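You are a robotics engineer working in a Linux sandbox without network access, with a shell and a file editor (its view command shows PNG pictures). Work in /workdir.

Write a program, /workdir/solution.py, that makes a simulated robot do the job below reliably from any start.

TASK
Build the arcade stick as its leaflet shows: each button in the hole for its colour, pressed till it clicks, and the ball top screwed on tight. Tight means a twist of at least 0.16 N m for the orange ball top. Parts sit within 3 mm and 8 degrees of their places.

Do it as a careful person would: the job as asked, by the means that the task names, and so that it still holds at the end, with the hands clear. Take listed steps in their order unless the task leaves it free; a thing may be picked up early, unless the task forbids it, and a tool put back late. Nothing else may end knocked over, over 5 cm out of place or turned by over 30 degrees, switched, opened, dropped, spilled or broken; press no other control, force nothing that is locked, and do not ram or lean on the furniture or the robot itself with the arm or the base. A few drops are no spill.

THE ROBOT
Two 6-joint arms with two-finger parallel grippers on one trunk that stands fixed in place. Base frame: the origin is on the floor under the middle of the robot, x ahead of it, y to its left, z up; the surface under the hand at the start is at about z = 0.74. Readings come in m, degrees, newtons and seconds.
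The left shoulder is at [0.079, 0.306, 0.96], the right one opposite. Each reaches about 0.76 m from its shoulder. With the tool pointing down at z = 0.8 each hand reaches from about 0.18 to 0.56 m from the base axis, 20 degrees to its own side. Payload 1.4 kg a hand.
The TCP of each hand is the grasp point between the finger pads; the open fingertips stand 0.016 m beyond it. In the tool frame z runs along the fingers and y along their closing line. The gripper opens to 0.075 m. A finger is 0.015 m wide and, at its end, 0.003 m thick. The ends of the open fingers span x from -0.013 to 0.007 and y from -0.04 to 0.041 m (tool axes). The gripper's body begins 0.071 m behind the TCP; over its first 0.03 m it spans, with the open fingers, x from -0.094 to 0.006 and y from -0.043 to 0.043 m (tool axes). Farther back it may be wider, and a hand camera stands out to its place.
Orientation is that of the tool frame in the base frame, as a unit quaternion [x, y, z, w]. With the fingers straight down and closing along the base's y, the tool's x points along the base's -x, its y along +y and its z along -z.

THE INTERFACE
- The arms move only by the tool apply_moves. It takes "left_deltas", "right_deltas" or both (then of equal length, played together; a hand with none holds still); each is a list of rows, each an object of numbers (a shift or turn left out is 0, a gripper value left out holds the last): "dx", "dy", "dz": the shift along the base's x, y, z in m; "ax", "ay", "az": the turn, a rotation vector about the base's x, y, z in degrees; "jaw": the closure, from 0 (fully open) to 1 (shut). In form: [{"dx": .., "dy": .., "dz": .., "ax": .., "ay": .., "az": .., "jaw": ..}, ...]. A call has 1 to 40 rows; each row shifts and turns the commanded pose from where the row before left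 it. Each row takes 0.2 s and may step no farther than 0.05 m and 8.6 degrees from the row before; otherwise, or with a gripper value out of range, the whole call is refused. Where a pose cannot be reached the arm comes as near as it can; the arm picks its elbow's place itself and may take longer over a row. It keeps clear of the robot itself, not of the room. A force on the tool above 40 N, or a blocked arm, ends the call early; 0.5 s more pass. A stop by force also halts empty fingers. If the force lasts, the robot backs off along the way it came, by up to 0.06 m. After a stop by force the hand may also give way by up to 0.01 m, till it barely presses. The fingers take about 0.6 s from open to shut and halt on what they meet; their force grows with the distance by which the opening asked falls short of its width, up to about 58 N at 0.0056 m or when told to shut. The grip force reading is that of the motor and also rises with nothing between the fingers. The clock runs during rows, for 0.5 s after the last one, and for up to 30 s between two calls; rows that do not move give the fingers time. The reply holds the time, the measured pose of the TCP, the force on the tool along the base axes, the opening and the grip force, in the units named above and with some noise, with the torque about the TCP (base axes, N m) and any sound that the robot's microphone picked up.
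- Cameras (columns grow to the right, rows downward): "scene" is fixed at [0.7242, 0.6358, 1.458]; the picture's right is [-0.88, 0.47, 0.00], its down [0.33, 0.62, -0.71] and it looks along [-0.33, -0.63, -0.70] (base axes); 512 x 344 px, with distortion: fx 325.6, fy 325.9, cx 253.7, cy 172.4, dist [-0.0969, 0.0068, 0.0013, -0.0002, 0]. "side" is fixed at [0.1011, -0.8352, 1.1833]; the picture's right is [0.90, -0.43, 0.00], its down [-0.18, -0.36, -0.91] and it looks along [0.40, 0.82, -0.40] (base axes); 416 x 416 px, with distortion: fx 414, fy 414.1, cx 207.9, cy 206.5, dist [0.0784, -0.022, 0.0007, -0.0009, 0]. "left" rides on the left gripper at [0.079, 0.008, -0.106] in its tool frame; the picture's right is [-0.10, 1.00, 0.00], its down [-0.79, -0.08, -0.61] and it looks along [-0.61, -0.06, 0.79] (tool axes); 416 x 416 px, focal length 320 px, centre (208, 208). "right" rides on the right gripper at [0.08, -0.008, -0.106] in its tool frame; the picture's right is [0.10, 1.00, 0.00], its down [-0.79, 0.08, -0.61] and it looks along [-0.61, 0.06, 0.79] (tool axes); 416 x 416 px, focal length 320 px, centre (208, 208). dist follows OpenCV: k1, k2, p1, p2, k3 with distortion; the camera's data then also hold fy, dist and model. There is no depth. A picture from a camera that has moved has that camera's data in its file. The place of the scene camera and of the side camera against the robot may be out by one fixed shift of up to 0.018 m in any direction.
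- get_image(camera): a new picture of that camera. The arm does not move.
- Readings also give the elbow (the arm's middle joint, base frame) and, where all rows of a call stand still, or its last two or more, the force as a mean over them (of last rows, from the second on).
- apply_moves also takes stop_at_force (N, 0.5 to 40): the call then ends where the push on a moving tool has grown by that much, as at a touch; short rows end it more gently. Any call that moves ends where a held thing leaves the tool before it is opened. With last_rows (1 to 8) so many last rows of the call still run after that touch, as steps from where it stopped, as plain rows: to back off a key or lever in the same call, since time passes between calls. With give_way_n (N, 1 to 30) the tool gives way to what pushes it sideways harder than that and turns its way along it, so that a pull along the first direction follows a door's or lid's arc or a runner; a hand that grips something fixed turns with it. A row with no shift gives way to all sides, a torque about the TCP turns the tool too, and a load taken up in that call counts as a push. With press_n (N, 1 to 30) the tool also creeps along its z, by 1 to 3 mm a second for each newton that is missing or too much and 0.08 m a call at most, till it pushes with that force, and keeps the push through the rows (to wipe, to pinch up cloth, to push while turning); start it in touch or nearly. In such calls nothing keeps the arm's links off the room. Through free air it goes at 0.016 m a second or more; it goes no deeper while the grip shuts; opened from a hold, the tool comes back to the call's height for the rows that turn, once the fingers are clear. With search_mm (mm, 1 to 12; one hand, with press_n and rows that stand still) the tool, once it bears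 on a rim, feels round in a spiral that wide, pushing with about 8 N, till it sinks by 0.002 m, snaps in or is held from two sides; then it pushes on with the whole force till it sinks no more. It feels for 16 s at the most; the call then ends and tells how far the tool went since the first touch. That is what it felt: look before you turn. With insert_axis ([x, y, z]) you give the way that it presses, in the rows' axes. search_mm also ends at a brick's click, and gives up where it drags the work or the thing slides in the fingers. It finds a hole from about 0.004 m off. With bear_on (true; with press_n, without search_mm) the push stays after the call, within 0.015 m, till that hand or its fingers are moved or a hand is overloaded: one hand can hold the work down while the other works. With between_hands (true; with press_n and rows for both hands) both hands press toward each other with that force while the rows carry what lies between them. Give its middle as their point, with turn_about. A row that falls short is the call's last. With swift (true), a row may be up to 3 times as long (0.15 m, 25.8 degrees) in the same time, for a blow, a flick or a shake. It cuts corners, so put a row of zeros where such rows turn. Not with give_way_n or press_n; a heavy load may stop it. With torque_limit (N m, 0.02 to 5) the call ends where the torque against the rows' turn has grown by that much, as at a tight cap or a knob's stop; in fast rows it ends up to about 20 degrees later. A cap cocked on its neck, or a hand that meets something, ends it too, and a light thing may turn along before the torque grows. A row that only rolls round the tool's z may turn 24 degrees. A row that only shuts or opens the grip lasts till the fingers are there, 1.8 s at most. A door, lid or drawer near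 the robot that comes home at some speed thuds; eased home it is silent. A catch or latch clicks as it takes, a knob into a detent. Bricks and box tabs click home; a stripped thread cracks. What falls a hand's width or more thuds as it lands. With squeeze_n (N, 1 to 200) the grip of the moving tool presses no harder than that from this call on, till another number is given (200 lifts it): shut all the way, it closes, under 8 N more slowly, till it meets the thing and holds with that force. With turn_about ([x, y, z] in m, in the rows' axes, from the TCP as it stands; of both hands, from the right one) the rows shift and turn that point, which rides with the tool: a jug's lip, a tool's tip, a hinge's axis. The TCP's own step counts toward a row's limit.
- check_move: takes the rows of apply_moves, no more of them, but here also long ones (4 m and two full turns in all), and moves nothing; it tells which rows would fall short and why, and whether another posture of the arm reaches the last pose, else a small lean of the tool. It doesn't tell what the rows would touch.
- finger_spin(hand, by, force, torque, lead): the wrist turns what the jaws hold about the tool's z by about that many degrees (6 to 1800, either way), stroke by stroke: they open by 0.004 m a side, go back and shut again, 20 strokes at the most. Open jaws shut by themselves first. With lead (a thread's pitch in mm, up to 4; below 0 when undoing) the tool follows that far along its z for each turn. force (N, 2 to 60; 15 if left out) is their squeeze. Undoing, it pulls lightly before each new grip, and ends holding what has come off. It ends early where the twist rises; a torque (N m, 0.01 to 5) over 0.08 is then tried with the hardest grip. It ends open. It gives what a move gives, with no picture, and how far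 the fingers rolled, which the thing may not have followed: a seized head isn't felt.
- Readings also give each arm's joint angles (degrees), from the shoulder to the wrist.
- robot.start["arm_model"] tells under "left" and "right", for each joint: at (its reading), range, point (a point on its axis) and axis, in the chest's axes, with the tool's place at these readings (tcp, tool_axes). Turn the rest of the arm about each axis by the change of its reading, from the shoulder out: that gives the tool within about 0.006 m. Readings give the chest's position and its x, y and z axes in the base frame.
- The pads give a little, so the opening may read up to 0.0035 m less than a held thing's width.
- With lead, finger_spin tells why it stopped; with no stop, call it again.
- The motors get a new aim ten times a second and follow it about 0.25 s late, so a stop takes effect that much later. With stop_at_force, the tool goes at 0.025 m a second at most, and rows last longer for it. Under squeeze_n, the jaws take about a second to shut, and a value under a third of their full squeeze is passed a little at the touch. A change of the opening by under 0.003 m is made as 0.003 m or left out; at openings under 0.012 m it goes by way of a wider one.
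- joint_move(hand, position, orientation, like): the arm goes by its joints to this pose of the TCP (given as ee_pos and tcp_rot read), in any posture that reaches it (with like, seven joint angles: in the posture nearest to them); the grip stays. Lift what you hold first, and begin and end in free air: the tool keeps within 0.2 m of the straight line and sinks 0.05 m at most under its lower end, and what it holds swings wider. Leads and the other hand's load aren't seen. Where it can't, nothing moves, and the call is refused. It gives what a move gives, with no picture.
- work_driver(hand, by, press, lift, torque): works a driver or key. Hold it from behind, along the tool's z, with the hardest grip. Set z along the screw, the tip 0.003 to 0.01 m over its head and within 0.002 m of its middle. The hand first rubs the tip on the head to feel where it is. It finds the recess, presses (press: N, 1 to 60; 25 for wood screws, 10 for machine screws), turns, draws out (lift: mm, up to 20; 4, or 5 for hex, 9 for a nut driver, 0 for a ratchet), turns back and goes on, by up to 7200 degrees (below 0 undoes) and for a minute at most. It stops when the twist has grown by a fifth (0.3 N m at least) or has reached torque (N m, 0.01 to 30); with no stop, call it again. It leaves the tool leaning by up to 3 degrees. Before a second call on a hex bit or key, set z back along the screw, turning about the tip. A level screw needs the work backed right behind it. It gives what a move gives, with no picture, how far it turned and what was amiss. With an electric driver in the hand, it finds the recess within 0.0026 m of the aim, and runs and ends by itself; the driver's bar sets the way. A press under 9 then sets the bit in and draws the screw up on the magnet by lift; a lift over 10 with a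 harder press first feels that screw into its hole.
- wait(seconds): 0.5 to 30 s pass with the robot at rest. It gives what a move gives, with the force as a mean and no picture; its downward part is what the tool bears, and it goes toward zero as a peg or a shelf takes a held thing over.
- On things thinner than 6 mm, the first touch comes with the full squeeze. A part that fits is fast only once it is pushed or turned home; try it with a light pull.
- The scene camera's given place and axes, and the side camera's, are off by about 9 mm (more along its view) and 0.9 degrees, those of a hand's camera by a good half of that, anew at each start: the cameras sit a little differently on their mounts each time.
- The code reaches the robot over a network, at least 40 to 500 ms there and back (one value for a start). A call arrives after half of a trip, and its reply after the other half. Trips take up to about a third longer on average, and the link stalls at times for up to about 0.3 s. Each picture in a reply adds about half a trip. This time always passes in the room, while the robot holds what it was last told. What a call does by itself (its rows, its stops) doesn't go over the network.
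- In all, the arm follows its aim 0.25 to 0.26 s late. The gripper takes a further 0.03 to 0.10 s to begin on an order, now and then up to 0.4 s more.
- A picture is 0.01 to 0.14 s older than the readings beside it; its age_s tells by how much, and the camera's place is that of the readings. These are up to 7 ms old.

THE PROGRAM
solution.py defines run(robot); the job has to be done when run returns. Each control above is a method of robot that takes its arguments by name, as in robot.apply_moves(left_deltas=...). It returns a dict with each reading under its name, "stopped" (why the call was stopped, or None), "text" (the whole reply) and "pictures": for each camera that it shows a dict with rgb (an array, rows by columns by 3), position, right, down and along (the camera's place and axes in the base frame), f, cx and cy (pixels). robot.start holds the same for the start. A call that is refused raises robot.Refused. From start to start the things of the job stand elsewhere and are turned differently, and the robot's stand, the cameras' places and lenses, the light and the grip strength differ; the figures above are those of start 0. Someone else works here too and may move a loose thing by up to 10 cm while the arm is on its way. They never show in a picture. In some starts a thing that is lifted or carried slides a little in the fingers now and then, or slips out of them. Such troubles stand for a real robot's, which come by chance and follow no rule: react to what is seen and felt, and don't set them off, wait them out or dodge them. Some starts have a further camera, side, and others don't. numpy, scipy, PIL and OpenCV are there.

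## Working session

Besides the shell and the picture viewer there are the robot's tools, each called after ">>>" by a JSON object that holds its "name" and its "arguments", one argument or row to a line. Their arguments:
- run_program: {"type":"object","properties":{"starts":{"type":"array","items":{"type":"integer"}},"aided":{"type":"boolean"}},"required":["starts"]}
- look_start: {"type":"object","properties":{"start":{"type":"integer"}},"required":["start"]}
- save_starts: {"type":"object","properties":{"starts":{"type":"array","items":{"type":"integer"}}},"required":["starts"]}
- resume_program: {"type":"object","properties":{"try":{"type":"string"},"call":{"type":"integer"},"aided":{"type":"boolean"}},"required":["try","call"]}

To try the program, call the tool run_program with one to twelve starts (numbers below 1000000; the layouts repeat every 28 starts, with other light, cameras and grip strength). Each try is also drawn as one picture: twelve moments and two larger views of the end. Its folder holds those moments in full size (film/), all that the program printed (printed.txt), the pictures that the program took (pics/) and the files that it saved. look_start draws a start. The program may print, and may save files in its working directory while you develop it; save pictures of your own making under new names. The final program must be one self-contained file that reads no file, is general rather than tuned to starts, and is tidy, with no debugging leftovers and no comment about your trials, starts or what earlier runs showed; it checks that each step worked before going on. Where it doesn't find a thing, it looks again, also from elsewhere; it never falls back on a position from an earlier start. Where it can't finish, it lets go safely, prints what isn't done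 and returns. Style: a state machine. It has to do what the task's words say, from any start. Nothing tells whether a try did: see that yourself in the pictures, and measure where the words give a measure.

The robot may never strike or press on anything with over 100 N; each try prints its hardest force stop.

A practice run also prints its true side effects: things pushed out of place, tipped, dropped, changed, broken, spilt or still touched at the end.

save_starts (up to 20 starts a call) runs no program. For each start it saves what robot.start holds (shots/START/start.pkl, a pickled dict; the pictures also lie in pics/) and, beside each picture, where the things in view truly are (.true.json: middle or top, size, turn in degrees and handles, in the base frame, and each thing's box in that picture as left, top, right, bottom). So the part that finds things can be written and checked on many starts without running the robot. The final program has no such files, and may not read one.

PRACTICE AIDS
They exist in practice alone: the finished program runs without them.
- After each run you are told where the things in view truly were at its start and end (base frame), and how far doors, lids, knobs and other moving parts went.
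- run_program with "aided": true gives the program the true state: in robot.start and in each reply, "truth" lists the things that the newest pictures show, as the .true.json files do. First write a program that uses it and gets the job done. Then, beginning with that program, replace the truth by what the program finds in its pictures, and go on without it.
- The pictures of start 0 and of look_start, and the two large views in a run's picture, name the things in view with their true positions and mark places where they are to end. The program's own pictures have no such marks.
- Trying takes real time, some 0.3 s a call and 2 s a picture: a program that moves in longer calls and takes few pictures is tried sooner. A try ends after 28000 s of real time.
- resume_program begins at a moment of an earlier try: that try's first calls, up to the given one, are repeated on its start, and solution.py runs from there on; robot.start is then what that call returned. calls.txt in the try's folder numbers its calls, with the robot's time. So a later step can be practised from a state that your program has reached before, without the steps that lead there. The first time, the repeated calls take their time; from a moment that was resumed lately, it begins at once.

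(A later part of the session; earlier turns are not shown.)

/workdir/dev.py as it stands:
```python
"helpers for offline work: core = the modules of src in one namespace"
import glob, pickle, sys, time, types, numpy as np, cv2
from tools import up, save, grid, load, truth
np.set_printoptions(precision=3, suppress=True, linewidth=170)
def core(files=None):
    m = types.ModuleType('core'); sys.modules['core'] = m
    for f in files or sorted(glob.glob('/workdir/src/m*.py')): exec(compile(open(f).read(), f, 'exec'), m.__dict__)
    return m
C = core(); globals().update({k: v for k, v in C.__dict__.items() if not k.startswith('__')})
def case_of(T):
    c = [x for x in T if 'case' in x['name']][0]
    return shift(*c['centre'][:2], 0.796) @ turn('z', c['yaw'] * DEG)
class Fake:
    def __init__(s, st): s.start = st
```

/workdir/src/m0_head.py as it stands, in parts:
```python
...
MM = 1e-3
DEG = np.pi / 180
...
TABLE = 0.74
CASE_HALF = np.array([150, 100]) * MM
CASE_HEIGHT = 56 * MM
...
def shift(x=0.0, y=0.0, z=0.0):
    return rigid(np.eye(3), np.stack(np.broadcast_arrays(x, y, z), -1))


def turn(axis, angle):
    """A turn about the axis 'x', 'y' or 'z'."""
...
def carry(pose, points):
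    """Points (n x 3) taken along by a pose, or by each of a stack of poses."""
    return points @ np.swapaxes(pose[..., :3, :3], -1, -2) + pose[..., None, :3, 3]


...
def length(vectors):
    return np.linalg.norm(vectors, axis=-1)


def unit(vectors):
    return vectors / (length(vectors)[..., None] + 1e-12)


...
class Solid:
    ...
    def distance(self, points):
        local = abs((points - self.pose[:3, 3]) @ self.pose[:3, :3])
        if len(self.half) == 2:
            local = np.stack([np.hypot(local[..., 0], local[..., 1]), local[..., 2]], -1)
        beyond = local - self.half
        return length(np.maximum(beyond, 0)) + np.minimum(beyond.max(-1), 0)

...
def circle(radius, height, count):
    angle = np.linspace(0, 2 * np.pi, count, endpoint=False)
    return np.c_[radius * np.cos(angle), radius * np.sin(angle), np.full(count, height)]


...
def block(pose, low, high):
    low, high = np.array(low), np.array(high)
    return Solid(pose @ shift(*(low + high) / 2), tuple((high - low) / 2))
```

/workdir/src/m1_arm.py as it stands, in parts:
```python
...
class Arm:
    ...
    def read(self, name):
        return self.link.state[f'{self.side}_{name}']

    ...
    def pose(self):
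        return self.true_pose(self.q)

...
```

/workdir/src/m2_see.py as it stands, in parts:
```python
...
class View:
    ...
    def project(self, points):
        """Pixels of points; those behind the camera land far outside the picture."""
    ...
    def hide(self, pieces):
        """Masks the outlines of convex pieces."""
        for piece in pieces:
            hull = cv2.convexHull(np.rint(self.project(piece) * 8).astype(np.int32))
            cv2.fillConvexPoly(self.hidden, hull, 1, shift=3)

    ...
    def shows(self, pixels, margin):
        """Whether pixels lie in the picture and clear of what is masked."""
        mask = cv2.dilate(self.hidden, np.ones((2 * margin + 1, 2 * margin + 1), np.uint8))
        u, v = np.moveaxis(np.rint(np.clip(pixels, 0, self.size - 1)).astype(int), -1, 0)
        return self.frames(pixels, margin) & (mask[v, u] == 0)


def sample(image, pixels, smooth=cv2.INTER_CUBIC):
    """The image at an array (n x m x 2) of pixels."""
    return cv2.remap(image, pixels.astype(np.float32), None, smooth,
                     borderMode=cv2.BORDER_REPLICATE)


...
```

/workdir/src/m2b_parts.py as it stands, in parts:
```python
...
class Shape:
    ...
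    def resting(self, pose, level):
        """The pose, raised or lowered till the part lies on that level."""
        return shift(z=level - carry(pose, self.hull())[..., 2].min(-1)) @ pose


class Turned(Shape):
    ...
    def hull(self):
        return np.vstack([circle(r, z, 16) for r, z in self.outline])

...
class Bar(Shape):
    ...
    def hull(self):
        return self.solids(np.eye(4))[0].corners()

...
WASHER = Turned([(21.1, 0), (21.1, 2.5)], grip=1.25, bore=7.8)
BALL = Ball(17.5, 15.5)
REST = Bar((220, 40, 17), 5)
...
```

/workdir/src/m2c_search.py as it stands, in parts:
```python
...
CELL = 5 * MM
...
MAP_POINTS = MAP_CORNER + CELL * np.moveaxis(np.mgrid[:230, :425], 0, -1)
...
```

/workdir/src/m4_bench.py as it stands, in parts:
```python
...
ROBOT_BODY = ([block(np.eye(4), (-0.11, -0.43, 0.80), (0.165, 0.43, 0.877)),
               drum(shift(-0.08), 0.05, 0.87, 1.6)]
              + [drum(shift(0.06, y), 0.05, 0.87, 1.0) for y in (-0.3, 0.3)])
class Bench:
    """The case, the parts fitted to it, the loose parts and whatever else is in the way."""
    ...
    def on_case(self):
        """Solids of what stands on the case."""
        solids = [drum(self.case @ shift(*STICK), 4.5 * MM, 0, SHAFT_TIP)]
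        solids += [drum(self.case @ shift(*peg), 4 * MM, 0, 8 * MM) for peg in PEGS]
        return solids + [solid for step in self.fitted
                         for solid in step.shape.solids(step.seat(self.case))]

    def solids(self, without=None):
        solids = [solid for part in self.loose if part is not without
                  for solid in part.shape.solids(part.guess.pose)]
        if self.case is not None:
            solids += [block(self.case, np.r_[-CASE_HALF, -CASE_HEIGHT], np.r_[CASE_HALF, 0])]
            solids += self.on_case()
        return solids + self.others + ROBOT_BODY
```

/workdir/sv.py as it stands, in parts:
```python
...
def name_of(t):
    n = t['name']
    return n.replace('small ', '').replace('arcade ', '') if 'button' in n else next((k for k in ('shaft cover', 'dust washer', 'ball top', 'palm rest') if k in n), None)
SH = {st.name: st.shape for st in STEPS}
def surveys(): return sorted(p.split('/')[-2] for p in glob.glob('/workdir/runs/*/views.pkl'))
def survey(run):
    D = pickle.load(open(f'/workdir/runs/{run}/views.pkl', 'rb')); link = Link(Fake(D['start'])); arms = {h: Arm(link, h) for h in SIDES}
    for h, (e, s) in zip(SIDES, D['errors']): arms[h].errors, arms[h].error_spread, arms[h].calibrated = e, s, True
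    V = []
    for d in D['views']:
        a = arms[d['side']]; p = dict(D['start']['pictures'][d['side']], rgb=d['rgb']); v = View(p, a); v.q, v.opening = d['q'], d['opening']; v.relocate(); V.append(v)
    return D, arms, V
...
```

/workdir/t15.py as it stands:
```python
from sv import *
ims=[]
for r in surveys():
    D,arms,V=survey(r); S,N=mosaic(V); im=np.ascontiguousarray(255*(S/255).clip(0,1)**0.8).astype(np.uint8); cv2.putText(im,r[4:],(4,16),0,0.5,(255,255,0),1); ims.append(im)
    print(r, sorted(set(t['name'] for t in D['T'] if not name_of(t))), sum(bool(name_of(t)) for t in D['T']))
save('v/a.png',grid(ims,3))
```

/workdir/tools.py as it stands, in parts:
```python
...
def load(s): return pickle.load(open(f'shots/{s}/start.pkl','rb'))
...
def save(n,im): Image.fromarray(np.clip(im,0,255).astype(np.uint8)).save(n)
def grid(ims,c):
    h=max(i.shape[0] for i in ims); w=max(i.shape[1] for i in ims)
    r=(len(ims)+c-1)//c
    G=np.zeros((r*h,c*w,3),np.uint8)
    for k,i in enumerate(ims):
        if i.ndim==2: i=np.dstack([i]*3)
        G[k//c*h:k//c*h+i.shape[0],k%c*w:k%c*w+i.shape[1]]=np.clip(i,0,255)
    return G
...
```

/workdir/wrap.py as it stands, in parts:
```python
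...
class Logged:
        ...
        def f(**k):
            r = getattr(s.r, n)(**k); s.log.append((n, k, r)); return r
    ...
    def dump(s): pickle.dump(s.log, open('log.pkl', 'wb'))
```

View /workdir/v/a.png

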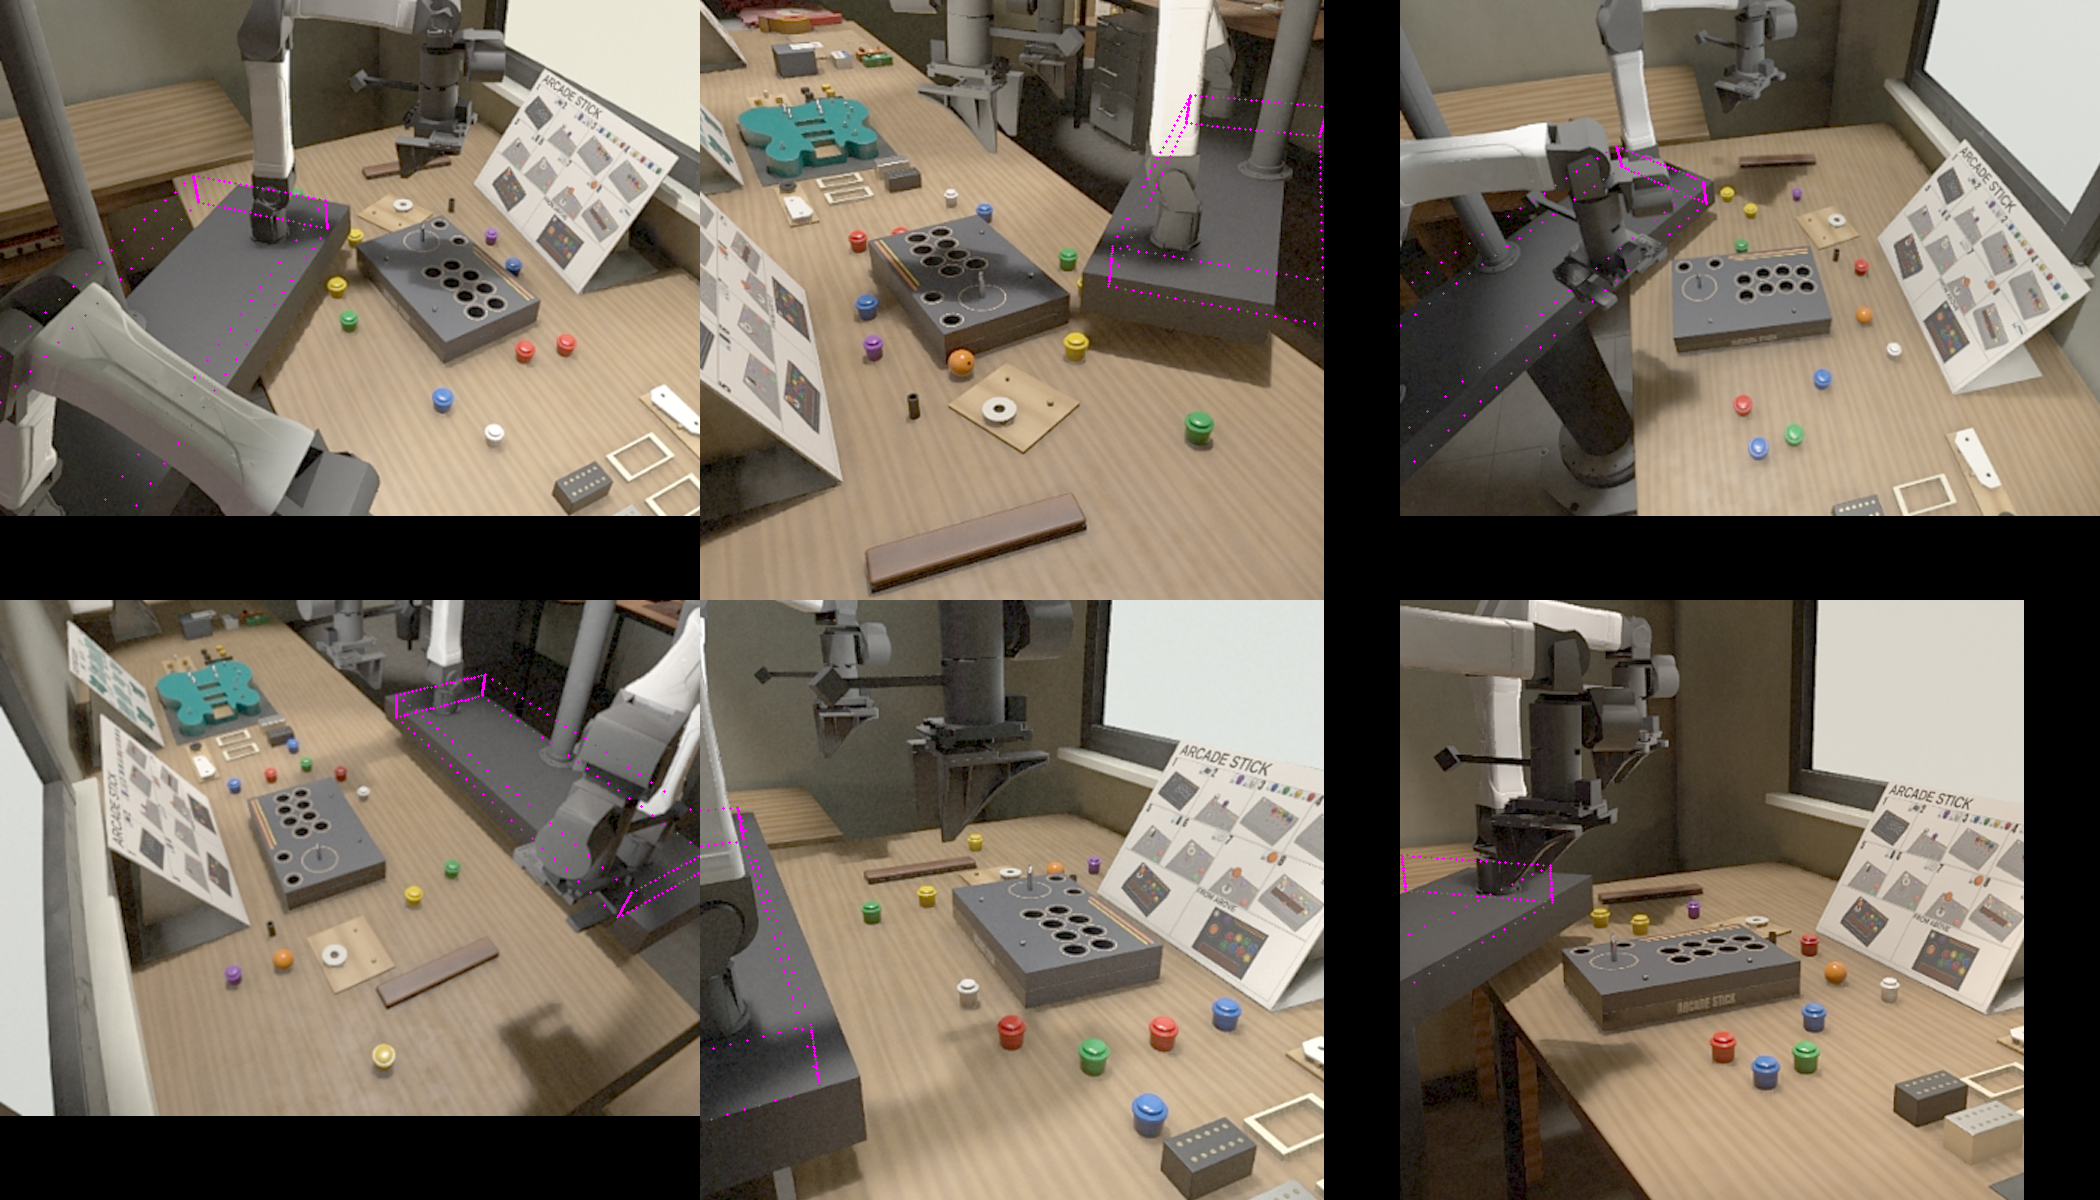

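```bash
cd /workdir && ls runs/*/views.pkl; sed -i "s#/workdir/runs/\*/views.pkl#/workdir/runs/0[2-9][2-9]*/views.pkl#" sv.py && python3 t15.py
```

```text
runs/008_start0/views.pkl
runs/009_start0/views.pkl
runs/010_start0/views.pkl
runs/011_start0/views.pkl
runs/012_start0/views.pkl
runs/013_start0/views.pkl
runs/014_start0/views.pkl
runs/022_start105/views.pkl
runs/022_start127/views.pkl
runs/023_start112/views.pkl
runs/023_start116/views.pkl
runs/023_start119/views.pkl
runs/023_start121/views.pkl
runs/023_start126/views.pkl
runs/023_start130/views.pkl
runs/023_start135/views.pkl
runs/023_start138/views.pkl
022_start105 ['arcade stick leaflet', 'black pickup', 'grey arcade stick case', 'lever parts board', 'silver pickup', 'white pickguard'] 14
022_start127 ['black pickup', 'grey arcade stick case', 'lever parts board'] 14
023_start112 ['arcade stick leaflet', 'black pickup', 'grey arcade stick case', 'lever parts board', 'silver pickup'] 14
023_start116 ['black pickup', 'grey arcade stick case', 'lever parts board', 'silver pickup'] 14
023_start119 ['arcade stick leaflet', 'black pickup', 'grey arcade stick case', 'lever parts board', 'silver pickup'] 14
023_start121 ['arcade stick leaflet', 'black pickup', 'grey arcade stick case', 'lever parts board', 'silver pickup'] 14
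023_start126 ['arcade stick leaflet', 'black pickup', 'grey arcade stick case', 'lever parts board', 'silver pickup'] 14
023_start130 ['arcade stick leaflet', 'black pickup', 'grey arcade stick case', 'lever parts board', 'silver pickup'] 14
023_start135 ['black pickup', 'grey arcade stick case', 'lever parts board', 'silver pickup'] 14
023_start138 ['arcade stick leaflet', 'black pickup', 'grey arcade stick case', 'lever parts board', 'silver pickup'] 14
```

View /workdir/v/a.png

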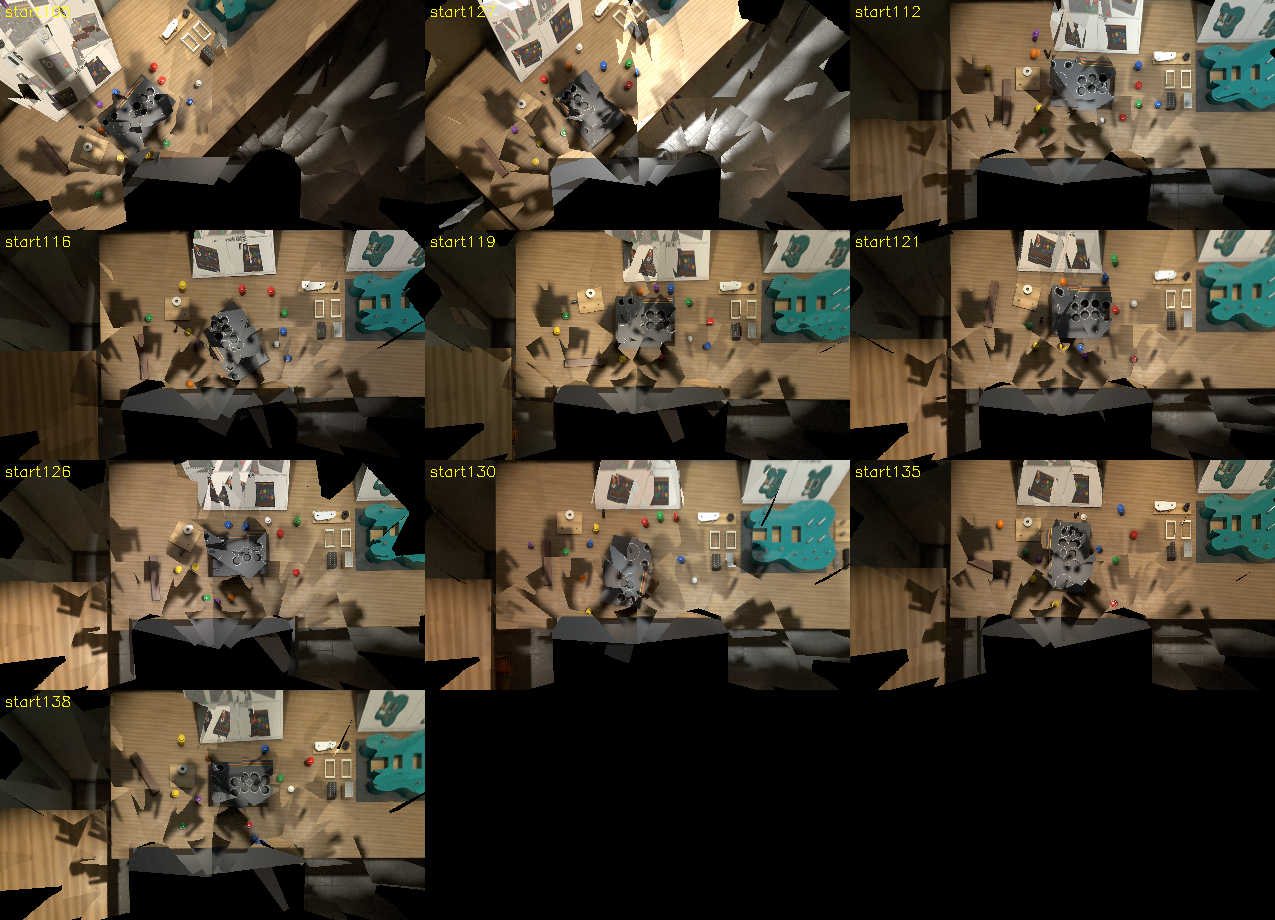

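```bash
cd /workdir && cat > t16.py <<'EOF'
from sv import *
D,arms,V=survey(sys.argv[1]); ims=[]
for i,v in enumerate(V):
    im=cv2.resize(v.rgb,(208,208),interpolation=cv2.INTER_AREA)[::-1,::-1].astype(np.uint8).copy(); cv2.putText(im,str(i),(4,16),0,0.5,(0,255,255),1); ims.append(im)
save('v/a.png',grid(ims,9))
EOF
python3 t16.py 022_start127
```

```text
(no output)
```

View /workdir/v/a.png

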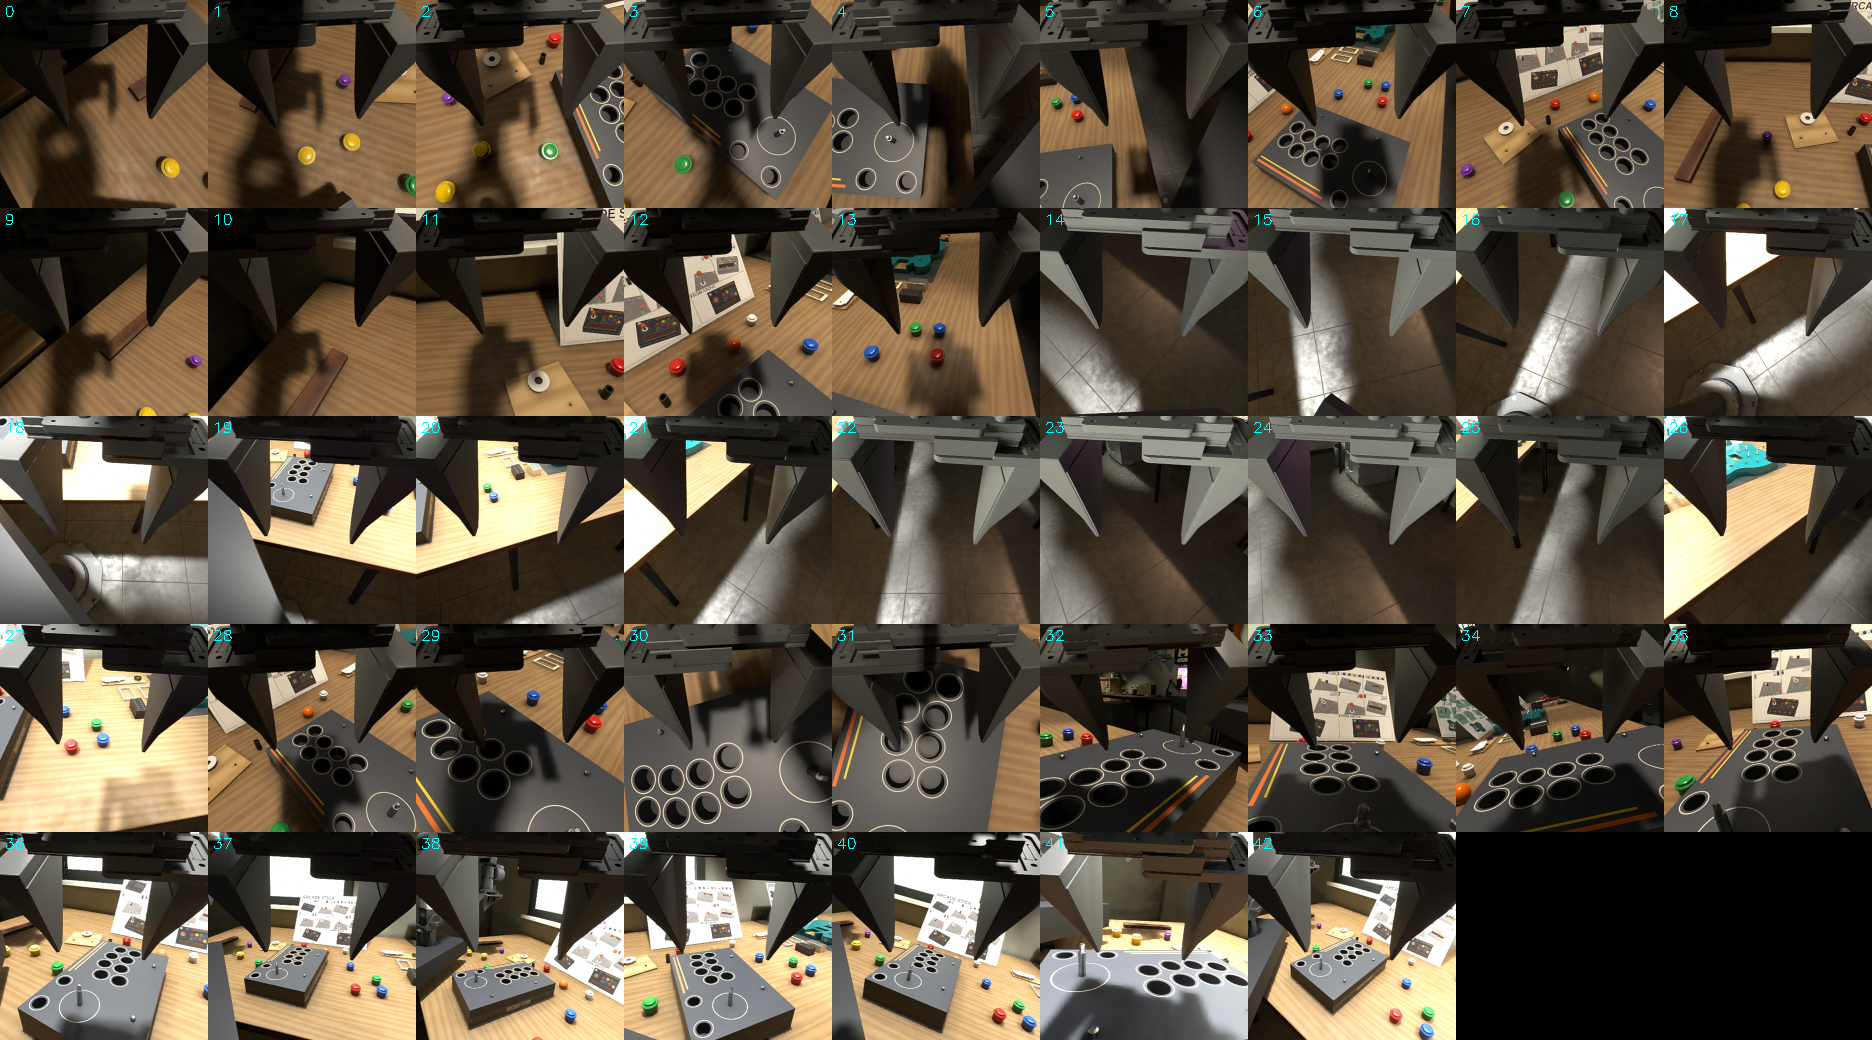

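```bash
cd /workdir && cat >> sv.py <<'EOF'
def true_parts(D):
    out = []
    for t in D['T']:
        n = name_of(t)
        if n:
            sh = SH[n]; P = shift(*t['centre']) @ turn('z', t['yaw'] * DEG) @ turn('y', t['tilt'] * DEG * (sh is not BALL)) @ shift(z=-sh.height / 2)
            out.append((n, sh, sh.resting(P, 0.754 if sh is WASHER else 0.74)))
    return out
EOF
cat > t17.py <<'EOF'
from sv import *
rows=[]
for r in surveys():
    D,arms,V=survey(r); B=Bench(); B.case=D['case']; S=B.solids()
    for k,v in enumerate(V):
        for n,sh,P in true_parts(D):
            c=carry(P,sh.hull()); m=c.mean(0); px=v.project(c)
            if not v.shows(px,3).all() or length(m-v.eye)>0.6: continue
            ray=np.linspace(m,v.eye,60)[1:]
            if min(s.distance(ray).min() for s in S)<0.012: continue
            M=np.zeros(v.grey.shape,np.uint8); cv2.fillConvexPoly(M,cv2.convexHull(np.rint(px).astype(np.int32)),1)
            I=cv2.erode(M,np.ones((5,5),np.uint8))>0; O=(cv2.dilate(M,np.ones((25,25),np.uint8))>cv2.dilate(M,np.ones((9,9),np.uint8)))&(v.hidden==0)
            if I.sum()<6: continue
            rows.append((r,k,n,np.median(v.rgb[I],0),np.median(v.rgb[O],0),length(m-v.eye)))
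pickle.dump(rows,open('col.pkl','wb'))
EOF
python3 t17.py; cat > t18.py <<'EOF'
import pickle,numpy as np,cv2
from tools import *
rows=pickle.load(open('col.pkl','rb'))
COL={'red button':(255,0,0),'yellow button':(220,200,0),'green button':(0,170,0),'blue button':(0,80,255),'white button':(150,150,150),'purple button':(170,0,220),'ball top':(255,128,0),'dust washer':(0,220,220),'shaft cover':(0,0,0),'palm rest':(130,70,30)}
def plot(f,lim):
    im=np.full((600,600,3),255,np.uint8); P=lambda x,y:(int((x-lim[0])/(lim[1]-lim[0])*600),int(600-(y-lim[2])/(lim[3]-lim[2])*600))
    for g in np.arange(-4,4.1,0.5): cv2.line(im,P(g,-9),P(g,9),(225,225,225) if g else (0,0,0)); cv2.line(im,P(-9,g),P(9,g),(225,225,225) if g else (0,0,0))
    for r in rows:
        for (x,y),c in f(r): cv2.circle(im,P(x,y),2,c,-1)
    return im
L=lambda c:np.log(c+8)
ch=lambda l:(l[0]-l[1],l[2]-l[1])
a=plot(lambda r:[(ch(L(r[3])),COL[r[2]]),(ch(L(r[4])),(255,190,200))],(-2,2.5,-2.5,1.5))
b=plot(lambda r:[(ch(L(r[3])-L(r[4])),COL[r[2]])],(-2,2.5,-2,2))
c=plot(lambda r:[(((L(r[3])-L(r[4])).mean(),(L(r[3])-L(r[4]))@[-1,0,1]),COL[r[2]])] if r[2] in('white button','dust washer','shaft cover','palm rest') else [],(-2.5,1.5,-1,1.5))
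save('v/a.png',np.hstack([a,b,c]))
import collections
cnt=collections.Counter((r[0],r[2]) for r in rows); print(sorted(cnt.items(),key=lambda x:x[1])[:12], len(cnt))
EOF
python3 t18.py
```

```text
[(('023_start112', 'palm rest'), 1), (('023_start119', 'palm rest'), 1), (('023_start121', 'ball top'), 1), (('023_start126', 'palm rest'), 1), (('023_start138', 'ball top'), 1), (('022_start105', 'ball top'), 2), (('022_start127', 'dust washer'), 2), (('023_start116', 'ball top'), 2), (('023_start119', 'shaft cover'), 2), (('023_start121', 'palm rest'), 2), (('023_start126', 'white button'), 2), (('023_start135', 'palm rest'), 2)] 96
```

View /workdir/v/a.png

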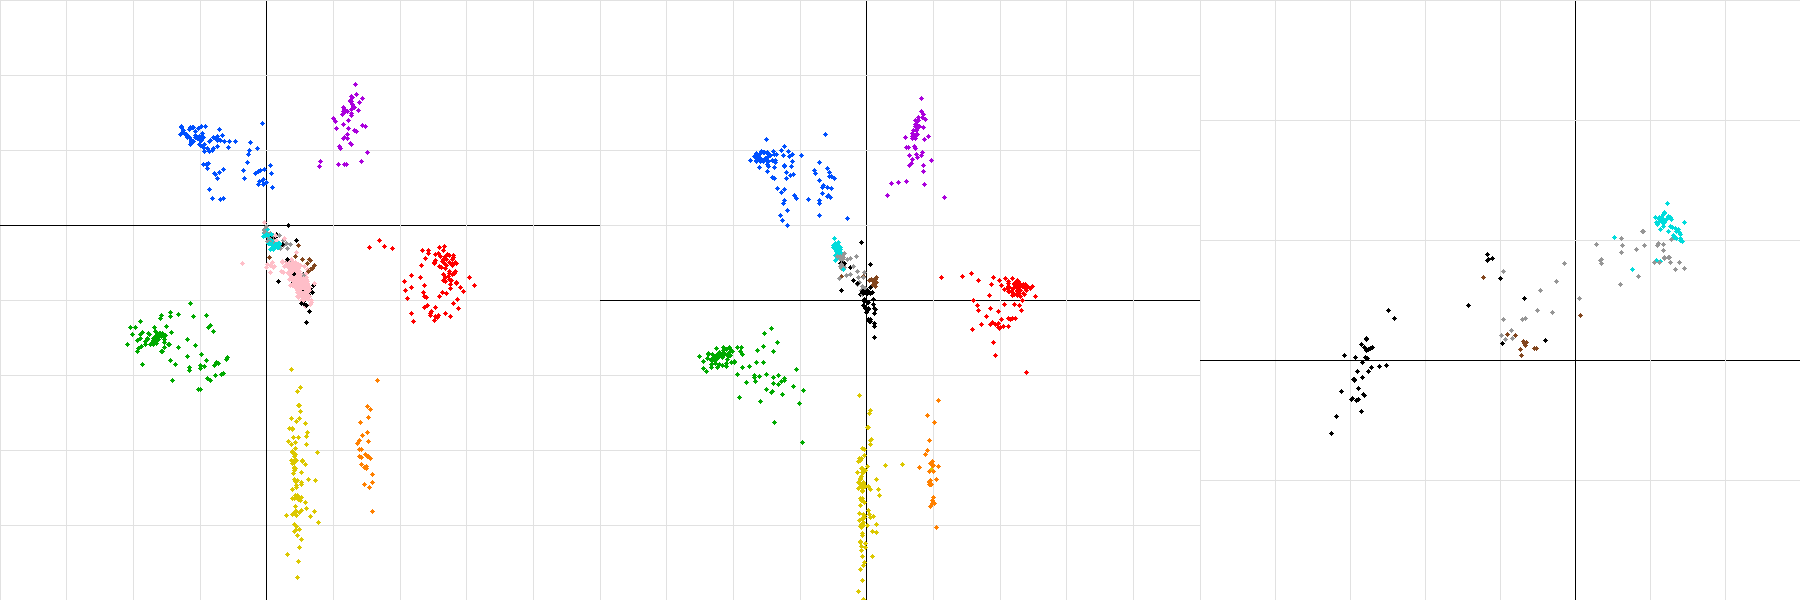

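```bash
cd /workdir && cat > src/m4b_find.py <<'EOF'


# ---------------------------------------------------------------------------------------------
# Finding the loose parts, and what else is on the table

PART_MIDDLE = 15 * MM        # about where the parts' middles are, above what they lie on
WASHER_RACK = 14 * MM        # the washer comes on a board with rails of this height

# Colours, as log(red / green) and log(blue / green), with their spreads.
TINTS = {'red button': (1.25, -0.4, 0.4, 0.4), 'yellow button': (0.23, -1.7, 0.2, 0.65),
         'green button': (-0.7, -0.8, 0.4, 0.4), 'blue button': (-0.35, 0.55, 0.35, 0.35),
         'purple button': (0.6, 0.7, 0.3, 0.4), 'ball top': (0.75, -1.5, 0.2, 0.6),
         'white': (0.04, -0.1, 0.12, 0.2), 'wood': (0.23, -0.42, 0.12, 0.2)}


def likeness(logs, tint):
    """How much (up to 1) the logarithms of colours are like a tint."""
    red, blue, red_spread, blue_spread = TINTS[tint]
    return np.exp(-((logs[..., 0] - logs[..., 1] - red) / red_spread) ** 2
                  - ((logs[..., 2] - logs[..., 1] - blue) / blue_spread) ** 2)


def in_sight(view, points, bench):
    """Whether the view shows points, which the case or the robot's body may hide."""
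    toward = unit(view.eye - points)
    shown = view.shows(view.project(points), 3) & (toward[..., 2] > np.sin(17 * DEG))
    points, toward, clear = points[shown], toward[shown], True
    for solid in (bench.case_solid(), ROBOT_BODY[0]):
        for height in solid.pose[2, 3] + solid.half[2] * np.array([-0.7, 0.2, 0.95]):
            way = np.maximum(height - points[:, 2:], 0) / toward[:, 2:]
            clear = clear & (solid.distance(points + way * toward) > 0)
    shown[shown] = clear
    return shown


def ground(bench, places):
    """The level of the table or the case's top under places."""
    local = (places - bench.case[:2, 3]) @ bench.case[:2, :2]
    return TABLE + CASE_HEIGHT * (abs(local) < CASE_HALF).all(-1)


def maps_of(views, bench, height):
    """For each view, the logarithms of its colours on the map, and the weight of each cell."""
    points = np.dstack([MAP_POINTS, ground(bench, MAP_POINTS) + height])
    for view in views:
        logs = np.log(sample(cv2.GaussianBlur(view.rgb, (0, 0), 1), view.project(points),
                             cv2.INTER_LINEAR) + 8)
        yield logs, np.float32(in_sight(view, points, bench) * (0.3 / length(points - view.eye)) ** 2)


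def ring_kernel(inner, outer):
    size = int(outer / CELL)
    radius = np.hypot(*np.mgrid[-size:size + 1, -size:size + 1]) * CELL
    return (radius >= inner) & (radius <= outer)


def averaged(image, kernel):
    return cv2.filter2D(np.float32(image), -1, np.float32(kernel / kernel.sum()),
                        borderType=cv2.BORDER_CONSTANT)


def vote_maps(views, bench):
    """For each kind of part, maps (one for each yaw) of how much the views speak for it."""
    sums, total = {}, 0.1
    for logs, weight in maps_of(views, bench, PART_MIDDLE):
        if weight.any():
            around = ring_kernel(25 * MM, 45 * MM)
            contrast = logs - (averaged(logs * (weight > 0)[..., None], around)
                               / (averaged(weight > 0, around) + 1e-4)[..., None])
            features = {tint: likeness(logs, tint) for tint in TINTS}
            features['white'] *= np.clip(2 * contrast[..., 2], 0, 1)
            features['black'] = np.clip(-contrast.mean(2) - 0.2, 0, 1)
            features['brown'] = np.clip(logs @ [5, -10, 5], -1, 0.5)
            sums = {name: sums.get(name, 0) + weight * value for name, value in features.items()}
            total = total + weight
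    if not sums:
        return {}

    def spot(feature, inner, outer):
        image = sums[feature] / total
        return [averaged(image, ring_kernel(0, inner)) - averaged(image, ring_kernel(outer, outer + 12 * MM))]

    votes = {name: spot(name, 11 * MM, 30 * MM) for name in TINTS if ' ' in name}
    votes.update({'white button': spot('white', 11 * MM, 25 * MM), 'palm rest': [],
                  'dust washer': spot('white', 20 * MM, 30 * MM), 'shaft cover': spot('black', 8 * MM, 22 * MM)})
    for yaw in np.arange(0, 180, 5) * DEG:
        x, y = np.moveaxis(CELL * np.moveaxis(np.mgrid[-28:29, -28:29], 0, -1) @ turn('z', yaw)[:2, :2], -1, 0)
        beyond = np.maximum(abs(x) - REST.half[0], abs(y) - REST.half[1])
        inside, *sides = (averaged(sums['brown'] / total, region) for region in (
            beyond < 0, *[(beyond > 0) & (beyond < 25 * MM) & (sign * y > 0) for sign in (-1, 1)]))
        votes['palm rest'].append(inside - np.maximum(*sides))
    return votes


def summits(maps, count):
    """The highest summits of vote maps, each as its vote, its place and its yaw."""
    best = np.max(maps, 0)
    cells = np.argwhere((best == cv2.dilate(best, np.ones((7, 7)))) & (best > 0.08))
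    cells = cells[np.argsort(-best[tuple(cells.T)])][:count]
    return [(best[i, j], MAP_POINTS[i, j], np.argmax([votes[i, j] for votes in maps]) * np.pi / len(maps))
            for i, j in cells]
EOF
python3 - <<'EOF'
import re
p='/workdir/src/m4_bench.py'; s=open(p).read()
s=s.replace("""    def solids(self, without=None):""","""    def case_solid(self):
        return block(self.case, np.r_[-CASE_HALF, -CASE_HEIGHT], np.r_[CASE_HALF, 0])

    def solids(self, without=None):""").replace("""            solids += [block(self.case, np.r_[-CASE_HALF, -CASE_HEIGHT], np.r_[CASE_HALF, 0])]
            solids += self.on_case()
""","""            solids += [self.case_solid()] + self.on_case()
""")
open(p,'w').write(s)
EOF
cat > t19.py <<'EOF'
from sv import *
for r in surveys():
    D,arms,V=survey(r); B=Bench(); B.case=D['case']; t0=time.time(); M=vote_maps(V,B); T=true_parts(D); o=''
    for n in SH:
        tp=[carry(P,sh.hull()).mean(0)[:2] for m,sh,P in T if m==n]; o+=' | '+n[:3]
        for vote,p,yaw in summits(M[n],len(tp)+2):
            d=min(length(p-x) for x in tp); o+=' %d'%(vote*100)+('(%d)'%(d*1e3) if d<0.02 else 'x')
    print(r[9:],o,'%.1fs'%(time.time()-t0),flush=True)
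EOF
python3 t19.py
```

```text
105  | whi 80(6) 63x 61x | pur 61(5) 31x | red 58(4) 58(5) 11x | yel 61(1) 51(1) | gre 58(5) 55(4) 13x 11x | blu 70(3) 69(8) | sha 75x 74x 69x | dus 71(3) 62x 56x | bal 72(7) | pal 60(5) 43x 29x 2.1s
127  | whi 69x 61x 59(13) | pur 64(1) | red 54(4) 50(12) | yel 60(4) 60(6) 10x | gre 60(5) 59(1) 11x | blu 62(1) 61(10) | sha 82x 70x 69x | dus 62(3) 56x 55x | bal 62(8) 11x | pal 76(5) 36x 36x 1.9s
112  | whi 80x 64x 62x | pur 63(8) | red 55(7) 52(2) 13x | yel 68(5) 57(8) | gre 63(4) 49(6) | blu 53(9) 53(9) 10x 9x | sha 86x 78x 72x | dus 77(2) 54x 53x | bal 85(9) 10x | pal 81(9) 44x 29x 1.8s
116  | whi 71x 71(8) 69x | pur 63(1) | red 61(5) 58(8) 9x | yel 67(5) 64(4) | gre 62(10) 52(12) | blu 59(9) 58(7) 9x 9x | sha 74(5) 72x 71x | dus 78(5) 69x 65x | bal 71(9) 23x | pal 68(6) 33x 29x 1.9s
119  | whi 72(7) 70x 64x | pur 72(8) 9x | red 57(4) 53(0) 15x | yel 66(4) 64(4) | gre 66(10) 57(13) 9x | blu 69(9) 66(4) 9x | sha 86x 85x 79x | dus 75(4) 68x 66x | bal 55(7) 18x | pal 63(3) 30x 30x 1.9s
121  | whi 68x 68x 65x | pur 75(3) | red 52(7) 45(2) | yel 72(2) 65(1) | gre 64(2) 46(2) | blu 65(17) 63(6) 8x | sha 83x 70x 68x | dus 76(3) 68x 63x | bal 65(2) 11x 9x | pal 70(5) 33x 30x 1.9s
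126  | whi 69(10) 69x 62x | pur 73(3) | red 58(5) 55(9) | yel 64(5) 62(4) | gre 60(8) 51(5) | blu 73(9) 60(7) 10x 9x | sha 72x 72x 70x | dus 78(4) 58x 55x | bal 70(10) | pal 62(8) 30x 29x 1.9s
130  | whi 69(2) 64x 61x | pur 64(2) | red 62(9) 44(5) 28x 21x | yel 59(4) 53(3) 12x | gre 66(2) 65(7) 9x | blu 68(4) 67(10) | sha 77x 76(0) 73x | dus 68(2) 51x 51x | bal 66(8) | pal 81(5) 34x 32x 1.9s
135  | whi 70x 66(12) 64x | pur 67(4) | red 53(6) 39(5) | yel 67(5) 61(2) | gre 65(6) 60(8) 9x | blu 69(9) 62(8) 9x | sha 84x 79(3) 74x | dus 71(4) 65x 64x | bal 67(5) | pal 72(2) 32x 28x 2.0s
138  | whi 65x 64x 64x | pur 73(1) | red 57(7) 57(2) | yel 71(8) 64(3) | gre 53(6) 52(9) | blu 62(9) 57(2) 11x 8x | sha 74x 74x 72x | dus 75(0) 67x 66x | bal 69(7) | pal 74(6) 40x 35x 1.8s
```

```bash
cd /workdir && cat > t20.py <<'EOF'
from sv import *
ims=[]
for r in surveys():
    D,arms,V=survey(r); B=Bench(); B.case=D['case']; best=0; seen=0; mean=0
    for logs,w in maps_of(V,B,0):
        l=likeness(logs,'wood')*(logs.mean(2)>np.log(30)); best=np.maximum(best,l*(w>0)); seen=seen+w; mean=mean+w*l
    im=np.dstack([best*255,mean/(seen+1e-6)*255,(seen==0)*255])[::-1,::-1].astype(np.uint8).copy(); cv2.putText(im,r[9:],(4,16),0,0.5,(255,255,255),1); ims.append(im)
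save('v/a.png',grid(ims,4))
EOF
python3 t20.py
```

```text
(no output)
```

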